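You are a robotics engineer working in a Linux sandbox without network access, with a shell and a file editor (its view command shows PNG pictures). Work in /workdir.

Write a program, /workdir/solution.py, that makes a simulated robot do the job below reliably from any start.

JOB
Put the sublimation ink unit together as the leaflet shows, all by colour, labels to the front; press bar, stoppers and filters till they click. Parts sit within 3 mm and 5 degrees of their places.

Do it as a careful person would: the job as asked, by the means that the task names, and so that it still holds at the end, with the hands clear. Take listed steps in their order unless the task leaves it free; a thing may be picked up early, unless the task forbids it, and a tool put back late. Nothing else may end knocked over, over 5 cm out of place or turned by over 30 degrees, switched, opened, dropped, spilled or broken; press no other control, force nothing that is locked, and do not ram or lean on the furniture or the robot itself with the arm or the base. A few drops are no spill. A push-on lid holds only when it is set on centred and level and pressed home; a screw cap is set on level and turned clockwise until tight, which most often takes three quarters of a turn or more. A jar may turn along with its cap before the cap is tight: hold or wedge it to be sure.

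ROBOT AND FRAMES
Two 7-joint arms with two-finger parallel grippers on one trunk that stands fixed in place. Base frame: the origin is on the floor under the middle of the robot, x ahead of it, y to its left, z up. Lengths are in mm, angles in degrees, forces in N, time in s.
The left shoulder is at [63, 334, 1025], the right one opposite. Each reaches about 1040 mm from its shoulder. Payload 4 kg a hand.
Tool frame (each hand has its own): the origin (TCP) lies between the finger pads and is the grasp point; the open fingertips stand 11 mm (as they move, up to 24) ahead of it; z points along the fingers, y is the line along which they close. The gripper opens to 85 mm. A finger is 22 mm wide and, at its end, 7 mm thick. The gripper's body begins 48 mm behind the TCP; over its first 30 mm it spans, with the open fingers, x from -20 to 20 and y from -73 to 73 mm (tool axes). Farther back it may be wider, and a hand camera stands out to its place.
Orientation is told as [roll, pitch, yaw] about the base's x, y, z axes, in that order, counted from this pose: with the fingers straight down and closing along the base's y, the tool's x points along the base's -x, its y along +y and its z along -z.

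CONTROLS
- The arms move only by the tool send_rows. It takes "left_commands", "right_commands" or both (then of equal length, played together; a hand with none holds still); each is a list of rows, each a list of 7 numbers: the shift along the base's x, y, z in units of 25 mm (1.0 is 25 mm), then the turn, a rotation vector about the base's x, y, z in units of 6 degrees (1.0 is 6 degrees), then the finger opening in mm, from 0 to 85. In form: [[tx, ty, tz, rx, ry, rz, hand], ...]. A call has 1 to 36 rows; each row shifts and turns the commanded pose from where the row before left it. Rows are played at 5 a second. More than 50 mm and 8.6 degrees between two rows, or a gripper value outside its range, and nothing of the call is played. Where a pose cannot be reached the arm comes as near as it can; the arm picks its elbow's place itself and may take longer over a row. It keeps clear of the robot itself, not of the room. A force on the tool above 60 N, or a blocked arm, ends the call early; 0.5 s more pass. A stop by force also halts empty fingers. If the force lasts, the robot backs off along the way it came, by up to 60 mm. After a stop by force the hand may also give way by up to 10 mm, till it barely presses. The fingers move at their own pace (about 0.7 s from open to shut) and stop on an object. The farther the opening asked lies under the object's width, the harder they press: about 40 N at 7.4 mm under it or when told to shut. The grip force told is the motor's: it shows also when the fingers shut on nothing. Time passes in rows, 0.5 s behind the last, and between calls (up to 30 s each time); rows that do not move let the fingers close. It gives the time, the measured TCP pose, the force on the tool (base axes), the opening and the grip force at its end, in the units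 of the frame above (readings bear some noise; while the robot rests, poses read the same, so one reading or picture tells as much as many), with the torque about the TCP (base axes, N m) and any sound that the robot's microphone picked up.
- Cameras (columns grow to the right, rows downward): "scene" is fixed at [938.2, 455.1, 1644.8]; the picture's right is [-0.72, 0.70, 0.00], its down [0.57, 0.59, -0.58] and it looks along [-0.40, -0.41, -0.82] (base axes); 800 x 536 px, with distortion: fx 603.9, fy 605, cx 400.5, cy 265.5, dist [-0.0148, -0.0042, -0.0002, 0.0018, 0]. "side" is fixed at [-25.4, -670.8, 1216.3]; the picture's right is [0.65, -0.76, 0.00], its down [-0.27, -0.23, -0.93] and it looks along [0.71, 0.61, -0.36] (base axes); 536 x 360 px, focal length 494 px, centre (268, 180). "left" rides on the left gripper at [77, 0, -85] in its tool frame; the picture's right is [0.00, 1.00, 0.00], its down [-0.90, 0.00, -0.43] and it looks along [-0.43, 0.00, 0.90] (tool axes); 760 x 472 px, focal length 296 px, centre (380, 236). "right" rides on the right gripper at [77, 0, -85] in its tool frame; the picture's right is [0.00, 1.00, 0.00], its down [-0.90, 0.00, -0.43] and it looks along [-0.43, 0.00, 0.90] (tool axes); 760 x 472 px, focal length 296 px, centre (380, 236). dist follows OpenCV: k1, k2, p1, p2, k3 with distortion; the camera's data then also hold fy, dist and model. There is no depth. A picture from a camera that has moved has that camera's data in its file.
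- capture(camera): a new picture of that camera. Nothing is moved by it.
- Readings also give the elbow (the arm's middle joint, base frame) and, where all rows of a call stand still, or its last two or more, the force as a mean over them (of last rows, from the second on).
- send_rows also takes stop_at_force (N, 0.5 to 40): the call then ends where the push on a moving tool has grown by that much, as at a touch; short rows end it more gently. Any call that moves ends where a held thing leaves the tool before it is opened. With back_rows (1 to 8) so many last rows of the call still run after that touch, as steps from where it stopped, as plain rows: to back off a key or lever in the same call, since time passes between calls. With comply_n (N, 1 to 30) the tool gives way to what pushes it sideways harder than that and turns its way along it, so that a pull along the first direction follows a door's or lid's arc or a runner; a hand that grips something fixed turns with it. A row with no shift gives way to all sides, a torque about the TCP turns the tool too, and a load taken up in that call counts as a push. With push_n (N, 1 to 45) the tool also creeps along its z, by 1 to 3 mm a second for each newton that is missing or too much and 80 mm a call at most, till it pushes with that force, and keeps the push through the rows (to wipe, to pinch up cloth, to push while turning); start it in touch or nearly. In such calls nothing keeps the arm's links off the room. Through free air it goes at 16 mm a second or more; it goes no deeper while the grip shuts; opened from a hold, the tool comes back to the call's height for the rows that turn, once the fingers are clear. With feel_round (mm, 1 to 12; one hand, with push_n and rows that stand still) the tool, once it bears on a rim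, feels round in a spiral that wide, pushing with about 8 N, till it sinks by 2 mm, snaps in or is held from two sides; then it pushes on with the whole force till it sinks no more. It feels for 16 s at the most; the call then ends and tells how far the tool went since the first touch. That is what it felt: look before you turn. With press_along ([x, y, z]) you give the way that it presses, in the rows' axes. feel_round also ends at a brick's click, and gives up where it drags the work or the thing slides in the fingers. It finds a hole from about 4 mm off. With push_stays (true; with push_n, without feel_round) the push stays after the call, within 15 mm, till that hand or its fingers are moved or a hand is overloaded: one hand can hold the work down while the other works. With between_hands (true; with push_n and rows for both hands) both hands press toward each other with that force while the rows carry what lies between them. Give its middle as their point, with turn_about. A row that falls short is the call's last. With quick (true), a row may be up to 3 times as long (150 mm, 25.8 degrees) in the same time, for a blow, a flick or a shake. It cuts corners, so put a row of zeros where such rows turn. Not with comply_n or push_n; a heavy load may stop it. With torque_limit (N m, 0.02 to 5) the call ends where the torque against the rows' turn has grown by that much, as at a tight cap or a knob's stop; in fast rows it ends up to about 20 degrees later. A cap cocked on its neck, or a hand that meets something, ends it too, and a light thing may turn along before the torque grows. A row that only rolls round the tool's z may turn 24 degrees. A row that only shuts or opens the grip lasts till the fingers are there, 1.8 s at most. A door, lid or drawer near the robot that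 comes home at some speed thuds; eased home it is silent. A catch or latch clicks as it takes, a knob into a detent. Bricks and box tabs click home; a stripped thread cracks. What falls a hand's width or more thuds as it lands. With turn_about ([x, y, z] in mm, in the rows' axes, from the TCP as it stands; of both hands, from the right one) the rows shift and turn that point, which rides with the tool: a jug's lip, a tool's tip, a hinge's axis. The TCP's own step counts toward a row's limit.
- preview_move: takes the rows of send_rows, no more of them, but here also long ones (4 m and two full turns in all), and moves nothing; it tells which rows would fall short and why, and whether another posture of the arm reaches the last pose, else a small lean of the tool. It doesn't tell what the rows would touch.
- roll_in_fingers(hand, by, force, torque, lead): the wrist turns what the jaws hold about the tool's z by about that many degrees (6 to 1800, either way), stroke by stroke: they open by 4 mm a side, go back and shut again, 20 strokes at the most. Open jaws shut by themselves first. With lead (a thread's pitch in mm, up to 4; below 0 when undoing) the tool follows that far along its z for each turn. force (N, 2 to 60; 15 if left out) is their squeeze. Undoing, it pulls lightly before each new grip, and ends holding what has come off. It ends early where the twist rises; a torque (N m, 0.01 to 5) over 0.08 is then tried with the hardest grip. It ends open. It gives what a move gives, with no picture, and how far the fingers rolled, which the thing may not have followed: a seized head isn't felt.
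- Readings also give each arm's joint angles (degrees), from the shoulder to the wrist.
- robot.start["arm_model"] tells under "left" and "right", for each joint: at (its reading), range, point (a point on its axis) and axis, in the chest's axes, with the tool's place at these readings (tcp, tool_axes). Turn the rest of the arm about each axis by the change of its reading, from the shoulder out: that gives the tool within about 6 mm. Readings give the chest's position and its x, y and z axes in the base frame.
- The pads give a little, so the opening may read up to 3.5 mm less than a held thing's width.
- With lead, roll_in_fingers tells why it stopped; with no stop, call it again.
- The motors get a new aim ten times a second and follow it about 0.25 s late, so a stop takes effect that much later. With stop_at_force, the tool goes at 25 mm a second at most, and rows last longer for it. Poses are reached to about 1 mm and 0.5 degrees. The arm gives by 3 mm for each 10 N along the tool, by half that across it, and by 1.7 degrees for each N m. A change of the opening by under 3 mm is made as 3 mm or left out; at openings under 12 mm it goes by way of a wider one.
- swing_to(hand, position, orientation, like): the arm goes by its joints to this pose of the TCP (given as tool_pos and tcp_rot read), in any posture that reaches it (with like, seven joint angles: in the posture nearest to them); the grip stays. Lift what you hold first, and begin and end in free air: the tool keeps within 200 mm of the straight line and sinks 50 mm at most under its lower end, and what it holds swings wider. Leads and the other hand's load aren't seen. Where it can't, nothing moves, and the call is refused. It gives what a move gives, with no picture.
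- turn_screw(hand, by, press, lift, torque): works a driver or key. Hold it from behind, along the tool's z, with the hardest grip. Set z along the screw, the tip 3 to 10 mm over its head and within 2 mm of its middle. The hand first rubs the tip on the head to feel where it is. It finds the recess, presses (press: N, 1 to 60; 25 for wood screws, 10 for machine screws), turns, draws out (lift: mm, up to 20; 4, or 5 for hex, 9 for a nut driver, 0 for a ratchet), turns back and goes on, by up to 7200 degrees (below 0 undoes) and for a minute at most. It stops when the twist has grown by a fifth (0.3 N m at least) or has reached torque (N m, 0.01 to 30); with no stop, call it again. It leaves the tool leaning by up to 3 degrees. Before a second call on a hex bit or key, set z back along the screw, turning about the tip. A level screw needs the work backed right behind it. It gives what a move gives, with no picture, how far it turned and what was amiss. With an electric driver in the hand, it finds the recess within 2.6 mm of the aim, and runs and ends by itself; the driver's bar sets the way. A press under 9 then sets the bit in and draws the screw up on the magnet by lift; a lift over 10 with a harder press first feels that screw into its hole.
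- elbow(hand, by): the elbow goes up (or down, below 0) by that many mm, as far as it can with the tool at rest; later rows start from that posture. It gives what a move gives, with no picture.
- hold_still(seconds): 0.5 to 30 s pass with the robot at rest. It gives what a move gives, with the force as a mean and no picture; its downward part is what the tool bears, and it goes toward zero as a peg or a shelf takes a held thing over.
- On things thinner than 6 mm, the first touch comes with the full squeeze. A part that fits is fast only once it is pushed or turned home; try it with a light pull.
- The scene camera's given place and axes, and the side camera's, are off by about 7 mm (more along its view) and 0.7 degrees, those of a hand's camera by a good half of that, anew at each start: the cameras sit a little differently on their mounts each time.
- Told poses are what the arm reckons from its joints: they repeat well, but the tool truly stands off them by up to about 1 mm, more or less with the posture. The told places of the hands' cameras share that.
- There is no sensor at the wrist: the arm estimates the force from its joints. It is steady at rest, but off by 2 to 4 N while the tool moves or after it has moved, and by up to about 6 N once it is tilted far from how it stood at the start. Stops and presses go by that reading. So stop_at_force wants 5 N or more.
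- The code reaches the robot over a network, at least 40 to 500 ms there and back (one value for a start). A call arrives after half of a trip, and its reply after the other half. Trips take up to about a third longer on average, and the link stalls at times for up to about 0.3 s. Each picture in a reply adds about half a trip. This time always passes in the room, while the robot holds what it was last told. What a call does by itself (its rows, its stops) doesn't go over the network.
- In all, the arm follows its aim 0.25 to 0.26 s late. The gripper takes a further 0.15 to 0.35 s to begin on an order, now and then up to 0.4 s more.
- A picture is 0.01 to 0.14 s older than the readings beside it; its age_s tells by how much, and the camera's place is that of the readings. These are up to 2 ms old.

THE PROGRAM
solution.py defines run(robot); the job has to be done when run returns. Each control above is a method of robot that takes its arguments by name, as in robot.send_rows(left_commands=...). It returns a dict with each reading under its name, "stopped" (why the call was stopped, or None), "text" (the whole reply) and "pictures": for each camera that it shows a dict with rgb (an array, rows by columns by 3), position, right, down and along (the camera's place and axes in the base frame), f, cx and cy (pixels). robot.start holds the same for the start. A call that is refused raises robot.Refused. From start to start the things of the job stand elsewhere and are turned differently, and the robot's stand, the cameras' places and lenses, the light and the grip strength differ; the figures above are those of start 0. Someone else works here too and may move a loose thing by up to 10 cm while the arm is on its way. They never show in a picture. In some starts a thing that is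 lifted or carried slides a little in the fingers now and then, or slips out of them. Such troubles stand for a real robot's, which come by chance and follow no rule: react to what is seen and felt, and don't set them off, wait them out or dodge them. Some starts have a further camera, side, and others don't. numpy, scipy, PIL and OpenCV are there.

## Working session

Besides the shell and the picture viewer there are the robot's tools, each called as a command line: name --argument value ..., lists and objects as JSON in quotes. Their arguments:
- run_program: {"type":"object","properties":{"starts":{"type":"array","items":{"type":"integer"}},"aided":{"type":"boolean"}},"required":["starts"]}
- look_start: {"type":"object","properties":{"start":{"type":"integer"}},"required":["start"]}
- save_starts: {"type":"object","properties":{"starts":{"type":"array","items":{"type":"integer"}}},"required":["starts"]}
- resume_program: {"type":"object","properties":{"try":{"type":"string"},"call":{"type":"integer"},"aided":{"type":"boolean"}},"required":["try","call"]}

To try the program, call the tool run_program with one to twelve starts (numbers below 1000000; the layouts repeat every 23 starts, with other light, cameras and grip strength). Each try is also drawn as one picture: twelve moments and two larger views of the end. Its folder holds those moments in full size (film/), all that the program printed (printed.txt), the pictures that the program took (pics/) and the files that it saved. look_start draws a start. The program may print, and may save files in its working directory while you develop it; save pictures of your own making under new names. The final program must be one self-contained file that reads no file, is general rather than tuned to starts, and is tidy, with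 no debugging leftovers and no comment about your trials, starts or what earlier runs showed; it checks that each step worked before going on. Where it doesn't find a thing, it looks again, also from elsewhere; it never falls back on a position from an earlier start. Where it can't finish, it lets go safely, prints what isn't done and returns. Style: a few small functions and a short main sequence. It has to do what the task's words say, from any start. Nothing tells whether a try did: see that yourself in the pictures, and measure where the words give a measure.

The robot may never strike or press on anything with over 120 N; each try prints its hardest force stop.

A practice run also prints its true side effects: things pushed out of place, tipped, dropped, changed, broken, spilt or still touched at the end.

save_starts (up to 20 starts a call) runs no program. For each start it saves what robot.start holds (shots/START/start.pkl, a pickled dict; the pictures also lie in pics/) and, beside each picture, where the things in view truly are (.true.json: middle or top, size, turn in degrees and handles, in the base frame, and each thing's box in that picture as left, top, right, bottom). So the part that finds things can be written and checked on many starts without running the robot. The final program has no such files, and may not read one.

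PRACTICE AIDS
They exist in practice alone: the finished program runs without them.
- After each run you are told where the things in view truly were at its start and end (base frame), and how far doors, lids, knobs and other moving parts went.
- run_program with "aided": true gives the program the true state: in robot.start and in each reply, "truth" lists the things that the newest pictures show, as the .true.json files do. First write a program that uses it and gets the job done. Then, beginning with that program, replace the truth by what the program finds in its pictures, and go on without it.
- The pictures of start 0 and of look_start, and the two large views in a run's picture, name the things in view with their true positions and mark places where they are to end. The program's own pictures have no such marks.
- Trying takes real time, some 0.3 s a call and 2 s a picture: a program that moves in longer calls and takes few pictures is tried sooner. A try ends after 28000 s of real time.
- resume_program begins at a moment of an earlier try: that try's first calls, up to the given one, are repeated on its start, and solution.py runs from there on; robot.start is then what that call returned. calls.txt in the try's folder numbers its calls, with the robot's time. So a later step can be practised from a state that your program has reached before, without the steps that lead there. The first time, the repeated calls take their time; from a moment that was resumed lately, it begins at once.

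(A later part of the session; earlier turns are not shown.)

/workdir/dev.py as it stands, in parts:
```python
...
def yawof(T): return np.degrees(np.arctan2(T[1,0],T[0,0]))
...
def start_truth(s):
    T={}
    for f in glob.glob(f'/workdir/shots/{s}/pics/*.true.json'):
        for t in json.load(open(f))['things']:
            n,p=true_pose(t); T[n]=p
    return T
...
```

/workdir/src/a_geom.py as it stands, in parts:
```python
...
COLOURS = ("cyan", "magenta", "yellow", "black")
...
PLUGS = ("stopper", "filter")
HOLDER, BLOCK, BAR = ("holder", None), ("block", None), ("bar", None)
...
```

```bash
cd /workdir && cat src/d_bench.py src/d_grip.py src/e_hand.py
```

```text
# ---------------------------------------------------------------- what stands on the table

LOW, TALL, WIDE = 60, 275, 144  # heights allowed for unknown things, and the width from which one counts as tall


class Bench:
    def __init__(self, hands):
        self.hands, self.things, self.done, self.views = hands, {}, [], []
        self.wall, self.front, self.clutter = 480, 450, []

    def solids(self, *without):
        return [(SHAPES[name[0]], pose) for name, pose in self.things.items() if name not in without]

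    def place(self, name, pose):
        """Note where a thing is; parts that are mounted go along with the holder."""
        if name == HOLDER:
            for part in self.done:
                self.things[part] = pose @ inverse(self.things[HOLDER]) @ self.things[part]
        self.things[name] = pose

    def seat(self, name):
        """Where a part belongs."""
        kind, colour = name
        if kind == "bar":
            return self.things[HOLDER] @ frame(Z * POST_TOP)
        if kind == "tank":
            return self.things[HOLDER] @ frame([POCKET_X[colour], 0, FLOOR])
        return self.things["tank", colour] @ frame([0, PORT_Y if kind == "filter" else -PORT_Y, PORT_TOP - STEM])

    def from_things(self):
        """For each cell of the grid, its distance from the known things."""
        free = np.ones(GRID.shape[:2], np.uint8)
        for shape, pose in self.solids():
            cells = (apply(pose, corners(shape).reshape(-1, 3))[:, :2] - GRID[0, 0]) / CELL
            cv2.fillConvexPoly(free, cv2.convexHull(cells[:, ::-1].astype(np.int32)), 0)
        return ndimage.distance_transform_edt(free) * CELL

    def chart(self):
        """Find the ends of the dark table top, and whatever else covers it in all views."""
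        masks, xs, ys = [unhidden(view, []) for view in self.views], GRID[:, 0, 0], GRID[0, :, 1]
        edges = ndimage.uniform_filter(agreed(self.views, masks, GRID, TABLE).real, 3)
        self.wall = ys[(edges[xs > 560].mean(0) * (ys > 200)).argmax()]
        self.front = xs[(edges[:, ys < self.wall].mean(1) * (xs > 420)).argmin()]
        brights = [cv2.morphologyEx(view.smooth.max(2), cv2.MORPH_CLOSE, np.ones((13, 13))) for view in self.views]
        darkest = np.min([np.where(view.flattened(mask, GRID, TABLE) > 0, view.flattened(bright, GRID, TABLE), 255)
                          for view, mask, bright in zip(self.views, masks, brights)], 0)
        top = (GRID[..., 0] > self.front + 8) & (GRID[..., 1] < self.wall - 8)
        covered = top & (darkest > 1.5 * np.median(darkest[top]) + 12) & (self.from_things() > 20)
        depth = ndimage.distance_transform_edt(ndimage.binary_fill_holes(covered)) * CELL
        self.clutter = []
        for height, half in ((LOW, 14), (TALL, WIDE / 2)):
            if depth.max() > half:
                region = (ndimage.distance_transform_edt(depth <= half) * CELL < half * 1.5) & (depth > 0)
                spread = ndimage.distance_transform_edt(~region) - ndimage.distance_transform_edt(region)
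                self.clutter.append((TABLE + height, spread * CELL))

    def from_clutter(self, points):
        cells = np.clip(np.round((points[..., :2] - GRID[0, 0]) / CELL).astype(int), 0, np.array(GRID.shape[:2]) - 1)
        gaps = np.full(points.shape[:-1], 99.)
        for top, spread in self.clutter:
            gaps = np.minimum(gaps, np.maximum(spread[cells[..., 0], cells[..., 1]], points[..., 2] - top))
        return gaps

    def from_wall(self, points):
        """The table's left end is taken for a wall, with a window sill that juts out of it."""
        inward = self.wall - points[..., 1]
        sill = np.hypot(np.maximum(inward - 58, 0), np.maximum(abs(points[..., 2] - 995) - 30, 0))
        return np.minimum(inward, sill)

    def room(self, tools, spheres, name=None):
        """For each tool pose, how far the balls stay from the wall and the known things but the
        named one, and how far from the clutter."""
        centres = placed(tools, spheres)
        wall, clutter = ((gaps(centres) - spheres[:, 3]).min(1) for gaps in (self.from_wall, self.from_clutter))
        return np.minimum(clearance(tools, spheres, self.solids(name)), wall), clutter


# ---------------------------------------------------------------- clearance and grips

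def balls(shape):
    """Balls (x, y, z, radius) that fill a shape, with the corners of its slabs as points."""
    found = []
    for round_, *rest in shape:
        centre, half = np.array(rest[:3]), np.array(rest[3:])
        radius = max(half.min(), 2)
        spans = np.maximum(half - radius, 0) * ([0, 0, 1] if round_ else 1)
        lines = [np.linspace(-span, span, int(span / radius * 1.3 + .6) + 1) * (span > radius / 3.25) for span in spans]
        found += [[*centre + offset, half[0] if round_ and half[0] < 10 else radius] for offset in itertools.product(*lines)]
        if not round_ and half.max() > 15 and half[0] != 19.5:
            found += [[*centre + half * signs, 0] for signs in itertools.product((-1, 1), repeat=3)]
    return np.array(found)


@functools.cache
def hand_balls(opening):
    return balls(np.vstack([gripper(opening), FITTINGS]))


def load_balls(kind, hold, width):
    """Balls that fill the hand and what it holds."""
    spheres = balls(SHAPES[kind])
    return np.vstack([hand_balls(width), np.c_[apply(hold, spheres[:, :3]), spheres[:, 3]]])


def placed(poses, spheres):
    return (poses[:, :3, :3] @ spheres[:, :3].T + poses[:, :3, 3:]).transpose(0, 2, 1)


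def clearance(poses, spheres, obstacles, most=25.0):
    """For each pose, how far the balls stay from the obstacles, a list of (shape, pose)."""
    centres = placed(poses, spheres).reshape(-1, 3)
    radii, gaps = np.tile(spheres[:, 3], len(poses)), np.full(len(centres), most)
    for shape, pose in obstacles:
        low, high = (shape[:, 1:4] - shape[:, 4:]).min(0), (shape[:, 1:4] + shape[:, 4:]).max(0)
        local = apply(inverse(pose), centres)
        near = np.flatnonzero(np.maximum(low - local, local - high).max(1) - radii < gaps)
        for part in np.array_split(near, len(near) // 50000 + 1):
            gaps[part] = np.minimum(gaps[part], outside(shape, local[part]).min(1) - radii[part])
    return gaps.reshape(len(poses), len(spheres)).min(1)


def lowest(poses, spheres):
    return (poses[:, 2, :3] @ spheres[:, :3].T + poses[:, 2, 3:] - spheres[:, 3]).min(1)


def pinch(tip, ahead, closing, width):
    """Tool pose with the fingertips at tip, pointing ahead and closing along that axis."""
    tool = np.eye(4)
    tool[:3] = np.c_[np.cross(closing, ahead), closing, ahead, tip - ahead * fingertip(width)]
    return tool


@functools.cache
def grips(kind):
    """Ways to hold a thing, as (tool pose in its frame, its width there, cost)."""
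    found = []
    for (closing, width, low, high, bottoms, depths), lean, way in itertools.product(
            GRIP_FACES[kind], (0, 20, 35, 50, 65, 80, 90), (1,) if kind in PLUGS else (1, -1)):
        across = np.cross(closing, Z) * way
        sine, cosine = np.sin(np.radians(lean)), np.cos(np.radians(lean))
        for bottom, depth in itertools.product(bottoms, depths):
            tip = Z * (bottom + 11 * sine) + across * (depth - 11 * cosine)
            tools = [pinch(tip, across * sine - Z * cosine, closing * side, width) for side in (-1, 1)]
            axis = apply(inverse(tools[0]), np.outer(np.arange(low + .25, high, .5), Z))
            inset = np.minimum(11 - abs(axis[:, 0]), fingertip(width) - axis[:, 2])
            held = np.clip(inset / 3, 0, 1).sum() / 2
            if held > 4 and (lean or way > 0) and not (kind == "tank" and lean > 50):
                found += [(tool, width, 12 / min(held, 18) + lean / 60 * (kind == "tank")) for tool in tools]
    return found


# ---------------------------------------------------------------- one arm

FINGERS_DOWN = np.diag([-1., 1, -1])


class Trouble(Exception):
    """A step did not go as planned."""


def turns(axis, angles):
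    return Rotation.from_rotvec(np.outer(angles, axis), degrees=True)


class Hand:
    def __init__(self, robot, side):
        self.robot, self.side, self.outward = robot, side, 1 if side == "left" else -1
        model = robot.start["arm_model"][side]
        self.points = np.array(model["point"]) + robot.start["chest position"]
        self.axes, self.zero, self.limits = (np.array(model[key]) for key in ("axis", "at", "range"))
        self.read(robot.start)
        self.first, self.aim, self.opening, self.mount = self.pose, self.pose, 85.0, np.zeros(6)
        self.first_view = View(robot.start["pictures"][side], self.pose, self.gap, self.mount)
        self.lens = inverse(self.pose) @ self.first_view.told
        self.load = None
        tools, (base, shoulder, _, elbow, _, wrist, _) = self.links(np.vstack([np.zeros(7), np.eye(7)]))
        self.upright, self.signs = tools[0], np.sign([turn_between(tools[0], tool).sum() for tool in tools[1:]])
        self.shoulder = np.r_[base[0, :2], shoulder[0, 2]]
        self.upper, self.fore, self.hand = np.diff([shoulder[0, 2], elbow[0, 2], wrist[0, 2], tools[0, 2, 3]])

    def links(self, track):
        """For each row of joint angles: the tool's pose and the places of the seven joints."""
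        link, places = np.tile(np.eye(4), (len(track), 1, 1)), []
        for point, axis, angles in zip(self.points, self.axes, (track - self.zero).T):
            places.append(link[:, :3, :3] @ point + link[:, :3, 3])
            link[:, :3, :3] = link[:, :3, :3] @ turns(axis, angles).as_matrix()
            link[:, :3, 3] = places[-1] - link[:, :3, :3] @ point
        return link @ self.first, places

    def postures(self, poses):
        """For each tool pose: the joint angles with the elbow up, and a cost that is nil in
        comfortable reach and infinite out of reach."""
        x, y, z = (poses[:, :3, 3] - self.hand * poses[:, :3, 2] - self.shoulder).T
        out = np.hypot(x, y)
        span = np.hypot(out, z)
        bend = np.arccos(np.clip((span ** 2 - self.upper ** 2 - self.fore ** 2) / (2 * self.upper * self.fore), -1, 1))
        lean = np.arctan2(out, z) - np.arctan2(self.fore * np.sin(bend), self.upper + self.fore * np.cos(bend))
        heading, lean, bend = np.degrees([np.arctan2(y, x), lean, bend])
        rest = (turns(Z, heading) * turns(Y, lean + bend)).inv().as_matrix() @ poses[:, :3, :3] @ self.upright[:3, :3].T
        spin, nod, roll = Rotation.from_matrix(rest).as_euler("ZYZ", degrees=True).T
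        flip = 180 * (abs(spin) > 90)
        joints = np.c_[heading, lean, 0 * lean, bend, spin + flip, np.where(flip, -nod, nod), roll + flip]
        joints = (joints * self.signs + 180) % 360 - 180
        margins = np.minimum(joints - self.limits[:, 0], self.limits[:, 1] - joints) - [5, 3, 5, 14, 5, 4, 5]
        return joints, np.where(margins.min(1) > 0, (np.maximum(20 - margins, 0) ** 2).sum(1) / 250, np.inf)

    def read(self, reply):
        self.pose = frame(reply[self.side + "_tool_pos"])
        self.pose[:3, :3] = Rotation.from_euler("xyz", reply[self.side + "_tcp_rot"], degrees=True).as_matrix() @ FINGERS_DOWN
        self.gap, self.joints = reply[self.side + "_finger_gap"], np.array(reply[self.side + "_joint angles"])
        self.force, self.reply = np.array(reply[self.side + "_contact_force"]), reply

    def look(self):
        return dev_look(self)  #D
        return View(self.robot.capture(camera=self.side)["pictures"][self.side], self.pose, self.gap, self.mount)

    def play(self, poses, **options):
        """Command these poses, one a row. Returns why it stopped, if it did."""
        rows = [[*(end - start)[:3, 3] / 25, *turn_between(start, end) / 6, self.opening]
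                for start, end in itertools.pairwise([self.aim, *poses])]
        self.read(self.robot.send_rows(**{self.side + "_commands": np.array(rows).tolist()}, **options))
        self.aim = self.pose if self.reply["stopped"] else poses[-1]
        return self.reply["stopped"]

    def move(self, pose, step=25, **options):
        shift, turn = (pose - self.aim)[:3, 3], turn_between(self.aim, pose)
        count = int(max(np.linalg.norm(shift) / step, np.linalg.norm(turn) / 7)) + 1
        return self.play([nudged(self.aim, shift * share, turn * share) for share in np.arange(1, count + 1) / count], **options)

    def grip(self, opening):
        self.opening = float(np.clip(opening, 0, 85))
        self.play([self.aim] * 2)

    def swing(self, joints):
        pose = self.links(joints[None])[0][0]
        angles = Rotation.from_matrix(pose[:3, :3] @ FINGERS_DOWN).as_euler("xyz", degrees=True)
        self.read(self.robot.swing_to(hand=self.side, position=pose[:3, 3].tolist(), orientation=angles.tolist(),
                                      like=joints.tolist()))
        self.aim = self.pose if self.reply["stopped"] else pose
        return self.reply["stopped"]

    def facing(self, eye, tilt=0.0):
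        """The tool pose that sets the camera at eye, looking down, tilted by that much toward the robot."""
        camera = frame(eye, Y * tilt)
        camera[:3, :3] = camera[:3, :3] @ np.c_[-Y, -X, -Z]
        return camera @ inverse(self.lens)
```

```bash
cd /workdir && cat f_move.old && echo ------- && cat harness.py && echo ------ && cat exp.py && echo ----- && cat exp3.py && echo ---- && cat dev.py && echo ---- && cat u5.py
```

```text
# ---------------------------------------------------------------- planning

SLACK = {"tank": 14, "bar": 14, "stopper": 12, "filter": 12}  # how much wider the fingers open to take a thing
RELEASE = 5  # and to let it go


def alike(kind, pose, step=15):
    """The frames in which a thing of this kind lies just as it does in this one."""
    spins = range(0, 360, step) if kind in PLUGS else (0, 180) if kind == "bar" else (0,)
    return np.array([pose @ frame(turn=Z * spin) for spin in spins])


def raised(poses, height):
    return frame(Z * height) @ poses


def stance_costs(bench, hand, name, poses, slack, rise):
    """For each grip (rows) and each pose of the thing (columns): the cost of the hand being there."""
    ways = grips(name[0])
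    tools = np.array([[pose @ grip for pose in poses] for grip, _, _ in ways]).reshape(-1, 4, 4)
    widths = np.repeat([width for _, width, _ in ways], len(poses))
    cost = np.maximum(hand.strain(tools), hand.strain(raised(tools, rise)))
    cost[abs(tools[:, 2, 1]) > .1] = np.inf
    cost[lowest(tools, hand_balls(14)) < TABLE] = np.inf
    for width in set(widths):
        chosen = np.flatnonzero(np.isfinite(cost) & (widths == width))
        room = bench.room(tools[chosen], hand_balls(width + slack), name)
        cost[chosen] += np.where(room > 1, 8 / np.maximum(room, 1), np.inf)
    return cost.reshape(len(ways), len(poses))


def plans(bench, hands, name, targets, penalties=0):
    """Ways to bring a thing to one of the targets, best first: (hand, grip, width, pick, target)."""
    kind, found = name[0], []
    starts = alike(kind, bench.things[name])[:1 if kind == "bar" else None]
    for hand in hands:
        picks = stance_costs(bench, hand, name, starts, SLACK[kind], 50)
        places = stance_costs(bench, hand, name, targets, 0, 50) + penalties
        for (grip, width, cost), pick, place in zip(grips(kind), picks, places):
            for i, j in itertools.product(pick.argsort()[:3], place.argsort()[:3]):
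                found.append((cost + pick[i] + place[j], hand, grip, width, starts[i], targets[j]))
    return sorted((plan for plan in found if np.isfinite(plan[0])), key=lambda plan: plan[0])


def route(bench, hand, start, joints, goal, spheres, name=None):
    """Poses that lead from start to goal, no higher than needed, and the joint angles at their end."""
    for rise in (0, 25, 50, 80, 120, 170, 230):
        top = max(start[2, 3], goal[2, 3]) + rise
        up, over = (hand.pulled_in(raised(pose, top - pose[2, 3])) for pose in (start, goal))
        blocked = False
        for laps in (0, 1, -1):
            across = [hand.pulled_in(pose) for pose in blend(up, over, distance(up, over) / 30, laps)]
            if abs(laps) and len(across) > 46:
                continue
            path = blend(start, up, distance(start, up) / 25) + across + blend(over, goal, distance(over, goal) / 25)
            track = hand.follow(path, joints)
            if hand.overrun(track) < max(-6, hand.overrun(joints[None]) + 1):
                if bench.room(np.array(across), spheres, name, table=True).min() > 14:
                    return path, track[-1]
                blocked = True
        if not blocked:
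            break
    return None, None


-------
# development harness: truth as detector
import pickle, sys, time

np.set_printoptions(suppress=True, linewidth=170, precision=1)
KINDS = {"ink tank holder": "holder", "retaining bar": "bar", "plug block": "block", "leaflet": "leaflet"}
SHAPES["leaflet"] = np.array([box(-210, 210, -97, 97, 0, 265)], float)
def true_pose(t):
    n = t['name']; w = n.split()
    name = (KINDS[n], None) if n in KINDS else ({"tank": "tank", "stopper": "stopper", "filter": "filter"}[w[-1]], w[0])
    R = frame(t['centre'], Z * t['yaw']); kind = name[0]
    if kind in PLUGS: R = R @ frame(turn=-t['tilt'] * Y)
    elif t['tilt'] > 3: R = R @ frame(turn=t['tilt'] * X)
    return name, R @ frame([-32 * (kind == 'holder'), 0, -t['size'][2] / 2])
def truths(reply):
    T = reply.get('truth') or []
    if isinstance(T, dict): T = T.get('things', [])
    return dict(true_pose(t) for t in T if t['name'] in KINDS or t['name'].split()[-1] in ('tank', 'stopper', 'filter'))
def show(T): return f"{T[:3,3]} yaw {np.degrees(np.arctan2(T[1,0],T[0,0])):.1f} z {np.round(T[:3,2],2).tolist()}"
------
LOG=open('log.txt','w')
def log(*a): print(*a,file=LOG,flush=True)
SAVED=[]
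def look(hand,tag=''):
    rep=hand.robot.capture(camera=hand.side); v=View(rep['pictures'][hand.side],hand.pose,hand.gap,hand.mount)
    v.truth=truths(rep); pickle.dump(dict(pic=rep['pictures'][hand.side],tool=hand.pose,gap=hand.gap,mount=hand.mount,truth=v.truth,tag=tag,side=hand.side),open('w%03d.pkl'%len(SAVED),'wb')); log('  view',len(SAVED),tag); SAVED.append(tag); return v
def state(hand,tag):
    r=hand.reply; extra={k:v for k,v in r.items() if not any(k.endswith(e) for e in('tool_pos','tcp_rot','contact_force','torque','finger_gap','finger_force','angles','elbow','mean force','z of')) and k not in('text','pictures','truth','clock','chest position','chest axes') and v}
    log(f"  {tag}: t {r['clock']} p {hand.pose[:3,3]} aim-p {(hand.aim-hand.pose)[:3,3]} F {hand.force} gap {hand.gap} ff {r[hand.side+'_finger_force']} q {np.round(hand.joints).tolist()}",extra or '')
def travel(bench,hand,goal,spheres,name=None):
    path,_=route(bench,hand,hand.aim,hand.joints,goal,spheres,name)
    if path is None: raise Trouble('no route')
    hand.play(path); state(hand,'travel %d'%len(path))
def refine(bench,name,views,sig=(3,3,0,0,0,3),extra=()):
    old=bench.things[name]; p,s,c=measure(SHAPES[name[0]],old,views,sig,bench.solids(name)+list(extra)); bench.things[name]=p
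    tr=views[-1].truth.get(name); log('  refine',name,show(p),'d',(p-old)[:3,3],'share %.2f %.0f'%(s,c),'truth',show(tr) if tr is not None else None)
def load_balls(kind,hold,width):
    b=balls(SHAPES[kind]); return np.vstack([hand_balls(width),np.c_[apply(hold,b[:,:3]),b[:,3]]])
def choose(bench,hands,name):
    seat=bench.seat(name); kind=name[0]; T=alike(kind,seat); pen=0
    if kind=='tank': T=np.array([raised(seat,h) for h in (0,6,12,18)]); pen=np.array([0,.5,1,2])
    for c,hand,grip,width,pick,target in plans(bench,hands,name,T,pen)[:30]:
        p,q=route(bench,hand,hand.aim,hand.joints,raised(pick@grip,50),hand_balls(width+SLACK[kind]))
        if p is None: continue
        p,q=route(bench,hand,raised(pick@grip,50),q,raised(target@grip,50),load_balls(kind,inverse(grip),width),name)
        if p is None: continue
        log(name,'cost %.1f'%c,hand.side,width,'grip z',grip[:3,2],'tip',apply(grip,Z*fingertip(width)),'pick',(pick@grip)[:3,2],'place',(target@grip)[:3,2])
        return hand,grip,width,inverse(bench.things[name])@pick,inverse(seat)@target
    raise Trouble('no plan')
def rest(bench,hand):
    if distance(hand.pose,hand.first)>5: travel(bench,hand,hand.first,hand_balls(40))
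def take(bench,hand,name,grip,width,spin):
    kind=name[0]; hand.opening=width+SLACK[kind]
    travel(bench,hand,raised(bench.things[name]@spin@grip,50),hand_balls(hand.opening))
    v=look(hand,'pick %s %s'%name)
    if name in v.truth and distance(v.truth[name],bench.things[name])>4: log('MOVED'); bench.things[name]=v.truth[name]; return take(bench,hand,name,grip,width,spin)
    refine(bench,name,[v],(3,3,0,0,0,3))
    tool=bench.things[name]@spin@grip
    hand.move(raised(tool,30)); hand.move(tool,stop_at_force=10); state(hand,'down')
    hand.grip(width-8); state(hand,'gripped')
    hold=inverse(hand.pose)@bench.things[name]@spin; hold[1,3]=inverse(grip)[1,3]; hold[:3,:3]=inverse(grip)[:3,:3]
    hand.move(raised(hand.aim,50)); state(hand,'lifted')
    return hold
def in_hand(bench,hand,name,hold,v):
    p,s,c=measure(SHAPES[name[0]],hand.pose@hold,[v],(1,1,1,2,2,2),bench.solids(name),step=1.5); h=inverse(hand.pose)@p
    tr=v.truth.get(name); log('  in hand d',(h-hold)[:3,3],turn_between(hold,h),'share %.2f'%s,'est',show(hand.pose@hold),'truth',show(tr) if tr is not None else None); return h
def put(bench,hand,name,hold,width,spin):
    kind=name[0]; base=('holder',None) if kind in('tank','bar') else ('tank',name[1]); entry={'tank':35,'bar':9}.get(kind,7)
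    for height in (50,entry+5):
        tool=bench.seat(name)@spin@inverse(hold)
        if height==50: travel(bench,hand,raised(tool,height),load_balls(kind,hold,width),name)
        else: hand.move(raised(tool,height-spin[2,3]))
        v=look(hand,'put %s %s'%name); bench.things[name]=hand.pose@hold
        if base in v.truth and distance(v.truth[base],bench.things[base])>4: log('MOVED'); bench.things[base]=v.truth[base]
        refine(bench,base,[v],(2,2,0,0,0,2)); in_hand(bench,hand,name,hold,v)
    tool=bench.seat(name)@spin@inverse(hold); hand.move(raised(tool,entry+3-spin[2,3])); state(hand,'above')
    log('  seat tool',tool[:3,3])
    if kind=='tank':
        hand.move(raised(tool,-1),stop_at_force=8); state(hand,'in')
    else:
        for h in np.arange(entry,-14,-1.5):
            hand.play([raised(tool,h)]*2); state(hand,'h %.1f'%h)
            if hand.force[2]>38 or (hand.force[2]>15 and hand.pose[2,3]<tool[2,3]+.3): break
        log(hand.reply['text'])
        hand.play([hand.pose]*2)
    v=look(hand,'seated %s %s'%name)
    hand.grip(width+4); state(hand,'open'); hand.move(raised(hand.aim,50)); bench.things[name]=bench.seat(name)
    v=look(hand,'after %s %s'%name); refine(bench,name,[v],(1,1,1,1,1,1))
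def run(robot):
    hands=[Hand(robot,s) for s in('left','right')]; bench=Bench()
    bench.things=truths(robot.start); bench.things.pop(('leaflet',None),None)
    for hand in hands:
        vs=[]
        for g in (85,50,20):
            if g<85: hand.grip(g)
            vs.append(look(hand,'cal'))
        hand.mount,share=camera_mount(vs); log(hand.side,hand.mount,share)
    try:
        for name in [("tank",c) for c in COLOURS]+[("bar",None)]+[(k,c) for k in PLUGS for c in ('magenta','yellow','cyan','black')]:
            try: hand,grip,width,spin,turn=choose(bench,hands,name)
            except Trouble as e: log(name,e); continue
            for other in hands:
                if other is not hand: rest(bench,other)
            hold=take(bench,hand,name,grip,width,spin); put(bench,hand,name,hold,width,turn)
    except Trouble as e: log(e)
-----
def run(robot):
    T=truths(robot.start); oy=round((T['block',None][1,3]+5)/50)*50 if ('block',None) in T else -100
    out=[]; allt=dict(T)
    for side,stops in (('left',[(540,300,1190,0),(720,300,1190,15),(720,100,1190,15),(540,100,1190,0),(560,150+oy,1000,0),(740,170+oy,1000,10),(740,340+oy,1000,10),(560,340+oy,1000,0)]),
                       ('right',[(540,-280,1190,0),(720,-280,1190,15),(720,-80,1190,15),(540,-80,1190,0),(560,-30+oy,1000,0),(720,10+oy,1000,10)])):
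        h=Hand(robot,side); out.append(dict(pic=robot.start['pictures'][side],tool=h.pose,gap=h.gap,side=side,truth=robot.start.get('truth')))
        for i,(x,y,z,t) in enumerate(stops):
            pose=h.facing([x,y,z],t); h.opening=[85.,40.][i%2]
            if i==0:
                q,c=h.postures(pose[None]); h.swing(q[0][c[0].argmin()])
            else: h.move(pose,45)
            if h.reply['stopped'] or distance(h.pose,pose)>2: print(i,h.reply['stopped'],distance(h.pose,pose))
            rep=robot.capture(camera=side); allt.update(truths(rep))
            out.append(dict(pic=rep['pictures'][side],tool=h.pose,gap=h.gap,side=side,truth=rep.get('truth')))
        if side=='left': h.move(h.facing([400,300,1190]),45)
    pickle.dump(out,open('survey.pkl','wb'))
----
import pickle,glob,sys,time
exec(''.join(open(f).read() for f in sorted(glob.glob('/workdir/src/[a-y]_*.py'))))
np.set_printoptions(suppress=True,linewidth=170,precision=2)
def load(f): return pickle.load(open(f,'rb'))
def oldview(f,m):
    d=load(f); T=np.eye(4); T[:3,:3]=d['R']; T[:3,3]=d['p']; v=View(d['pic'],T,d['gap'],m); v.truth=d['truth']; return v
def draw(view,items,S=3,crop=True,gam=.7,size=None,step=1.5):
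    im=cv2.resize((255*(view.rgb[...,::-1]/255.)**gam).astype(np.uint8),None,fx=S,fy=S,interpolation=cv2.INTER_CUBIC); A=[]
    for shape,pose in items:
        P=inverse(view.camera())@pose; pts,_=outline(shape,inverse(P)[:3,3],step); uv=(view.pixels(apply(P,pts))+.5)*S-.5; A.append(uv)
        for u in uv:
            if abs(u).max()<1e4: cv2.circle(im,(int(u[0]*16),int(u[1]*16)),10,(0,255,0),-1,cv2.LINE_AA,4)
    if size:
        c=(A[0].min(0)+A[0].max(0))/2; return cv2.getRectSubPix(im,size,(float(round(c[0])),float(round(c[1]))))
    return im
def sheet(ims,n,f='v/a.png'):
    h=max(i.shape[0] for i in ims); w=max(i.shape[1] for i in ims)
    ims=[np.pad(i,((0,h-i.shape[0]),(0,w-i.shape[1]),(0,0))) for i in ims]; ims+= [ims[0]*0]*(-len(ims)%n)
    cv2.imwrite(f,np.vstack([np.hstack(ims[i:i+n]) for i in range(0,len(ims),n)]))
def yawof(T): return np.degrees(np.arctan2(T[1,0],T[0,0]))
def lying(c,yaw,L):
    d=np.array([np.cos(np.radians(yaw)),np.sin(np.radians(yaw)),0]); return frame(np.array(c)+d*L/2,Z*yaw)@frame(turn=-90*Y)
exec(open('/workdir/harness.py').read())
import json,types
def start_truth(s):
    T={}
    for f in glob.glob(f'/workdir/shots/{s}/pics/*.true.json'):
        for t in json.load(open(f))['things']:
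            n,p=true_pose(t); T[n]=p
    return T
def fake(s): return types.SimpleNamespace(start=load(f'/workdir/shots/{s}/start.pkl'))
def survey(s,true_mount=True):
    import os
    D=load(sorted(glob.glob(f'/workdir/runs/*_start{s}/survey.pkl'))[0]); V=[]; T={}
    for d in D:
        v=View(d['pic'],d['tool'],d['gap'],np.zeros(6)); v.side=d['side']; V.append(v); T.update(truths(d))
    f=f'/workdir/v/mount{s}.pkl'
    if not os.path.exists(f):
        M={}
        for side in('left','right'):
            sights=[(v,SHAPES[n[0]],lambda c,v=v,n=n: inverse(v.camera(c))@T[n],[(gripper(v.gap),inverse(v.camera())@v.tool)]) for v in V if v.side==side for n in T if n[0] in('holder','block','tank')]
            M[side]=fit(sights,[4,4,4,.5,.5,.5],(10,8,5,3,2,2),4),0
        pickle.dump(M,open(f,'wb'))
    M=load(f)
    for v in V:
        v.true_mount,v.share=M[v.side]
        if true_mount: v.mount=v.true_mount
    return V,T
----
from dev import *
import dev,os
dev.DEBUG=len(sys.argv)>3
BIG=[('holder',None),('block',None),('bar',None)]+[('tank',c) for c in COLOURS]
SMALL=[(k,c) for c in COLOURS for k in ('filter','stopper')]
def err(n,p,t):
    c=Z*SHAPES[n[0]][:,3].mean(); d=np.linalg.norm(apply(p,c)-apply(t,c))
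    if n[0] in PLUGS: a=np.degrees(np.arccos(np.clip(p[:3,2]@t[:3,2],-1,1)))
    else: a=min(np.linalg.norm(turn_between(q,t)) for q in ([p] if n[0] in('tank','holder') else [p,p@frame(turn=Z*180)]))
    return d,a
def go(names,W,found,T):
    out=[]
    for n in names:
        R=find(n,W,[(SHAPES[m[0]],q) for m,q in found.items()])
        if not R: out.append(f'{n} NONE'); continue
        c,p=R[0]; found[n]=p; d,a=err(n,p,T[n]); rival=max([r for r,q in R if err(n,q,T[n])[0]>15],default=0)
        out.append(f"{(n[1] or ' ')[0]}{n[0][0]} {c*100:.0f}"+(f'/{rival*100:.0f}' if rival>.6*c else '')+(f' ERR {d:.0f} {a:.0f}' if d>4 or a>10 else ''))
        if d>15: found[n]=T[n]
    return out
def prepared(s,redo=False):
    V,T=survey(s,False); f=f'v/big{s}.pkl'; out=[]
    high=[v for v in V if abs(v.told[2,3]-1190)<5 and v.told[2,2]<-.95]; low=[v for v in V if v.told[2,3]<1010]
    if redo or not os.path.exists(f):
        M={}; found={}
        for side in('left','right'):
            W=[v for v in V if v.side==side]; m=camera_mount(W[:5])
            for v in W: v.mount=m
        out=go(BIG,high,found,T)
        for side in('left','right'):
            W=[v for v in V if v.side==side and not any(v is l for l in low)]; adjust(W,[(SHAPES[m[0]],q) for m,q in found.items() if m[0]!='bar']); M[side]=W[0].mount
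        for v in V: v.mount=M[v.side]
        for n in found: found[n]=measure(SHAPES[n[0]],found[n],high,(2,2,0,0,0,2),[(SHAPES[m[0]],q) for m,q in found.items() if m!=n],reaches=(3,2,2))
        out.append('max %.1f'%max(err(n,found[n],T[n])[0] for n in found)); pickle.dump((M,found),open(f,'wb'))
    M,found=load(f)
    for v in V: v.mount=M[v.side]
    return V,T,high,low,found,out
if __name__=='__main__':
  for s in eval(sys.argv[1]):
    t0=time.time(); V,T,high,low,found,out=prepared(s,'b' in sys.argv[2])
    if 'p' in sys.argv[2]: out+=go(SMALL,high+low,found,T)
    print(s,'%.0fs'%(time.time()-t0),'|'.join(out),flush=True)
```

View /workdir/start0/pics/000_scene.png

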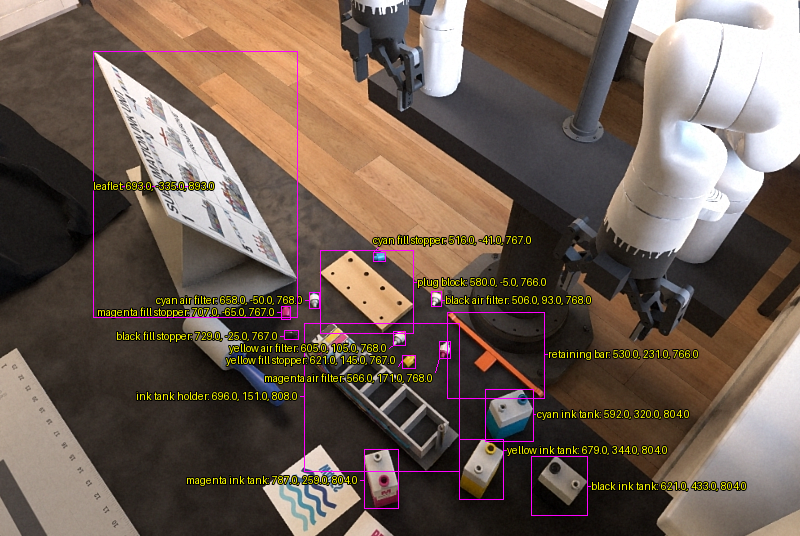

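```bash
cd /workdir && cat t7.py; echo; cat t9.py | head -30; ls runs | tail -30; python - <<'E'
from dev import *
for s in range(23):
    T=start_truth(s)
    def f(n):
        if n not in T: return '?'
        p=T[n]; 
        if n[0] in PLUGS: return '%d,%d%s'%(p[0,3],p[1,3],'U' if p[2,2]>.95 else 'L%d'%np.degrees(np.arctan2(p[1,2],p[0,2])))
        return '%d,%d/%d%s'%(p[0,3],p[1,3],yawof(p),'' if p[2,2]>.95 else 'L')
    print(s,'H',f(HOLDER),'B',f(BLOCK),'bar',f(BAR),'T',*[f(('tank',c)) for c in COLOURS],'S',*[f(('stopper',c)) for c in COLOURS],'F',*[f(('filter',c)) for c in COLOURS])
E
```

```text
from dev import *
def tilt(T): return np.degrees(np.arccos(-T[2,2]))
b=Bench(); b.things={('holder',None):frame([0,0,760])}
for n in [("tank",c) for c in COLOURS]+[("bar",None)]: b.things[n]=b.seat(n)
for n in [(k,c) for k in PLUGS for c in ('magenta','yellow','cyan','black')]:
    if n[1] in ('magenta','cyan'):
        print(n,'columns: azimuth the hand comes from (0=+x holder, 270=front)')
        print(' '*34+' '.join('%3d'%a for a in range(0,360,15)))
        for g,w,c in grips(n[0]):
            if g[2,0]<-1e-6 or (tilt(g)<1 and g[0,1]<0): continue
            T=alike(n[0],b.seat(n))@g
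            az=np.degrees(np.arctan2(-T[:,1,2],-T[:,0,2]))%360 if tilt(g)>1 else np.arange(0,360,15)
            room=b.room(T,hand_balls(w),n)[np.argsort(np.round(az)%360)]
            print('lean %2.0f tip %-17s c%.1f '%(tilt(g),apply(g,Z*fingertip(w))[1:],c)+' '.join('%3.0f'%r if r>.5 else '  .' for r in room))
    b.things[n]=b.seat(n)

from dev import *
D=[]
for s in range(23,41):
    V,T=survey(s)
    for side in ('left','right'):
        W=[v for v in V if v.side==side][:4 if s<29 else 5]; m=W[0].mount; t=time.time()
        def at(m,p): # apparent position error of a tool-frame point
            P=W[0].tool; return apply(inverse(P)@W[0].camera(m)@inverse(W[0].told)@P,p)-p
        p=np.array([0,0,10.]); m2=camera_mount(W); D.append(at(m2,p)-at(m,p))
        print(s,side[0],m2[:3],'d',D[-1],end='  ' if side=='left' else '\n')
print(np.mean(D,0),np.std(D,0),time.time()-t)
002_start1
004_start0
005_start1
006_start1
007_start1
008_start1
009_start1
010_start1
011_start2
012_start2
013_start23
013_start24
013_start25
013_start26
013_start27
013_start28
014_start29
014_start30
014_start31
014_start32
014_start33
014_start34
014_start35
014_start36
014_start37
014_start38
014_start39
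014_start40
0 H 694,182/-88 B 580,-5/-90 bar 511,231/89L T 592,320/-112 787,259/152 679,344/-78 621,433/3 S 524,-45L153 700,-72L52 611,144L0 721,-18L-43 F 666,-37L-125 552,164L27 619,107L-172 519,99L-153
1 H 691,70/-90 B 601,-83/-89 bar 575,108/-62 T 585,225/-86 738,364/-138 742,257/-81 595,327/96 S 723,-156L152 579,-20U 541,-165L-169 680,-143L-140 F 528,-56L-130 745,-70L-63 525,-31L108 623,-103U
2 H 691,170/-90 B 589,6/-92 bar 575,208/-62 T 572,328/-81 718,397/-124 720,324/77 617,448/-52 S 761,-62L143 525,329L-165 525,-10L147 751,49L-11 F 611,27U 702,-69L97 507,-139L-51 652,-54L81
3 H 783,57/91 B 630,-55/-90 bar 586,251/-89L T 584,73/52 605,437/119 698,245/-76 806,339/24 S 726,-87L105 647,231L-104 700,173L161 669,120L89 F 547,-53L-7 689,-2L-18 691,65L69 612,164L13
4 H 785,68/-93 B 630,-105/-90 bar 636,103/-68 T 603,246/-72 781,354/-105 746,231/-21 630,322/7 S 609,-126U 715,-62L-148 579,-105L-168 561,-166L-70 F 580,-66L-137 728,-152L-42 651,-42U 688,-146L-73
5 H 747,83/-87 B 630,-105/-90 bar 625,108/-62 T 659,226/-95 716,290/-32 730,225/-87 696,366/59 S 568,-113L-88 573,-79L89 702,-149L-90 755,-132L118 F 651,-84U 693,-133L39 550,-5L-41 651,-126U
6 H 641,170/-90 B 530,-5/-90 bar 523,213/-61 T 515,347/-65 514,469/-55 652,340/-92 606,427/-25 S 509,-26U 463,-164L58 704,49L94 714,-66L169 F 700,151L-72 463,-4L-101 609,-41L2 472,-71L-166
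7 H 691,120/-90 B 580,-55/-90 bar 580,156/-66 T 604,309/-91 706,410/7 686,285/14 775,185/124 S 745,-88L100 541,312L-25 520,-103L-114 559,-34U F 533,-173L151 660,-102L126 713,-86L-177 510,-53L-74
8 H 691,120/-90 B 580,-55/-90 bar 525,149/-77L T 595,237/166 778,297/-47 663,277/35 555,313/-36 S 743,-72L175 521,-95L-104 507,-22L25 763,169L171 F 533,-173L-172 601,-118U 742,-139L88 663,-84L-70
9 H 636,184/-92 B 530,-5/-90 bar 527,211/-66 T 517,345/-76 723,256/152 600,355/-117 710,471/-98 S 659,-47L-70 464,-116L-36 452,72L-36 619,-75L162 F 704,-5L-169 459,1L63 676,344L-173 551,-26U
10 H 697,201/-90 B 580,-5/-90 bar 577,200/-65 T 616,346/-83 614,455/-25 739,351/-134 544,424/-82 S 525,-41L-156 559,58U 507,81L-64 559,16U F 652,5L-112 669,-70L-177 601,58U 708,-58L-15
11 H 716,185/-80 B 580,-5/-90 bar 584,204/-55 T 582,355/-89 752,482/-25 701,355/-34 582,432/64 S 657,-21L13 636,-75L70 513,-150L67 501,-103L0 F 527,-34L-131 601,-68U 673,-94L59 758,-80L156
12 H 703,74/-90 B 580,-105/-90 bar 575,108/-62 T 573,245/-110 695,306/87 717,235/164 635,394/110 S 559,-126U 745,-113L-43 508,-97L-72 506,-80L58 F 509,-50L69 716,-126L-142 601,-42U 601,-126U
13 H 691,70/-90 B 588,-105/-96 bar 575,102/-62 T 628,243/-90 589,307/-179 700,249/146 634,416/80 S 751,28L-95 737,-156L-109 509,-80L-45 570,-82U F 661,-151L-49 745,-137L87 519,-168L-113 607,-129U
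14 H 663,141/-87 B 549,-57/-91 bar 543,140/-66 T 509,301/33 563,408/3 598,309/64 707,329/-82 S 686,-100L-109 696,-49L-102 468,-111L-176 529,-35U F 610,-68L24 569,-120U 572,6U 463,84L-73
15 H 674,154/-89 B 530,-55/-90 bar 482,143/-105L T 516,295/-96 535,381/20 691,307/171 610,384/-143 S 509,-76U 477,-196L-103 711,-42L-145 541,170L-109 F 638,-47L176 636,-130L-176 595,280L-162 480,-26L172
16 H 691,70/-90 B 580,-105/-90 bar 546,97/-113L T 549,253/29 782,143/-62 715,241/-111 644,342/172 S 524,-96L-88 559,-42U 615,105L-91 559,-84U F 737,-119L-103 505,-168L-39 740,34L-34 693,-136L-142
17 H 711,102/-98 B 580,-55/-90 bar 575,158/-62 T 559,280/-99 652,418/13 731,262/-87 734,370/-65 S 534,-180L130 706,-132L29 664,-100L22 507,9L-16 F 639,-133L0 502,30L49 601,8U 519,-71L117
18 H 691,70/-90 B 586,-91/-95 bar 575,108/-62 T 553,244/-88 649,402/-108 695,235/-84 782,172/-37 S 518,-141L-91 711,-179L-171 739,-139L-56 521,-9L-156 F 609,-72U 602,-156U 737,-23L-16 652,-137L-61
19 H 649,83/-88 B 530,-105/-90 bar 529,96/-61 T 493,231/-89 620,390/-178 686,238/-89 536,312/155 S 693,-132L2 599,-124L117 630,-138L64 588,-173L0 F 455,-232L-56 551,-168U 551,-42U 469,-69L96
20 H 772,74/-92 B 637,-86/-89 bar 625,108/-62 T 622,230/-73 733,324/170 727,236/-86 622,324/-129 S 543,-104L7 615,-24U 783,-136L-128 615,-66U F 657,-65U 659,-149U 576,-30L123 717,-140L-88
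21 H 687,70/-91 B 580,-105/-90 bar 575,108/-62 T 573,249/-105 548,333/14 651,246/-41 784,106/-94 S 559,-126U 527,-214L-141 522,-108L-134 742,-21L-29 F 728,-147L-118 636,-170L20 489,-150L-34 601,-126U
22 H 691,70/-90 B 581,-103/-90 bar 579,114/-59 T 588,259/-106 785,52/-176 747,227/106 762,373/80 S 507,-130L49 509,-19L99 559,-166U 754,124L-102 F 525,-72L112 731,-166L-176 642,-151L83 601,-124U
```

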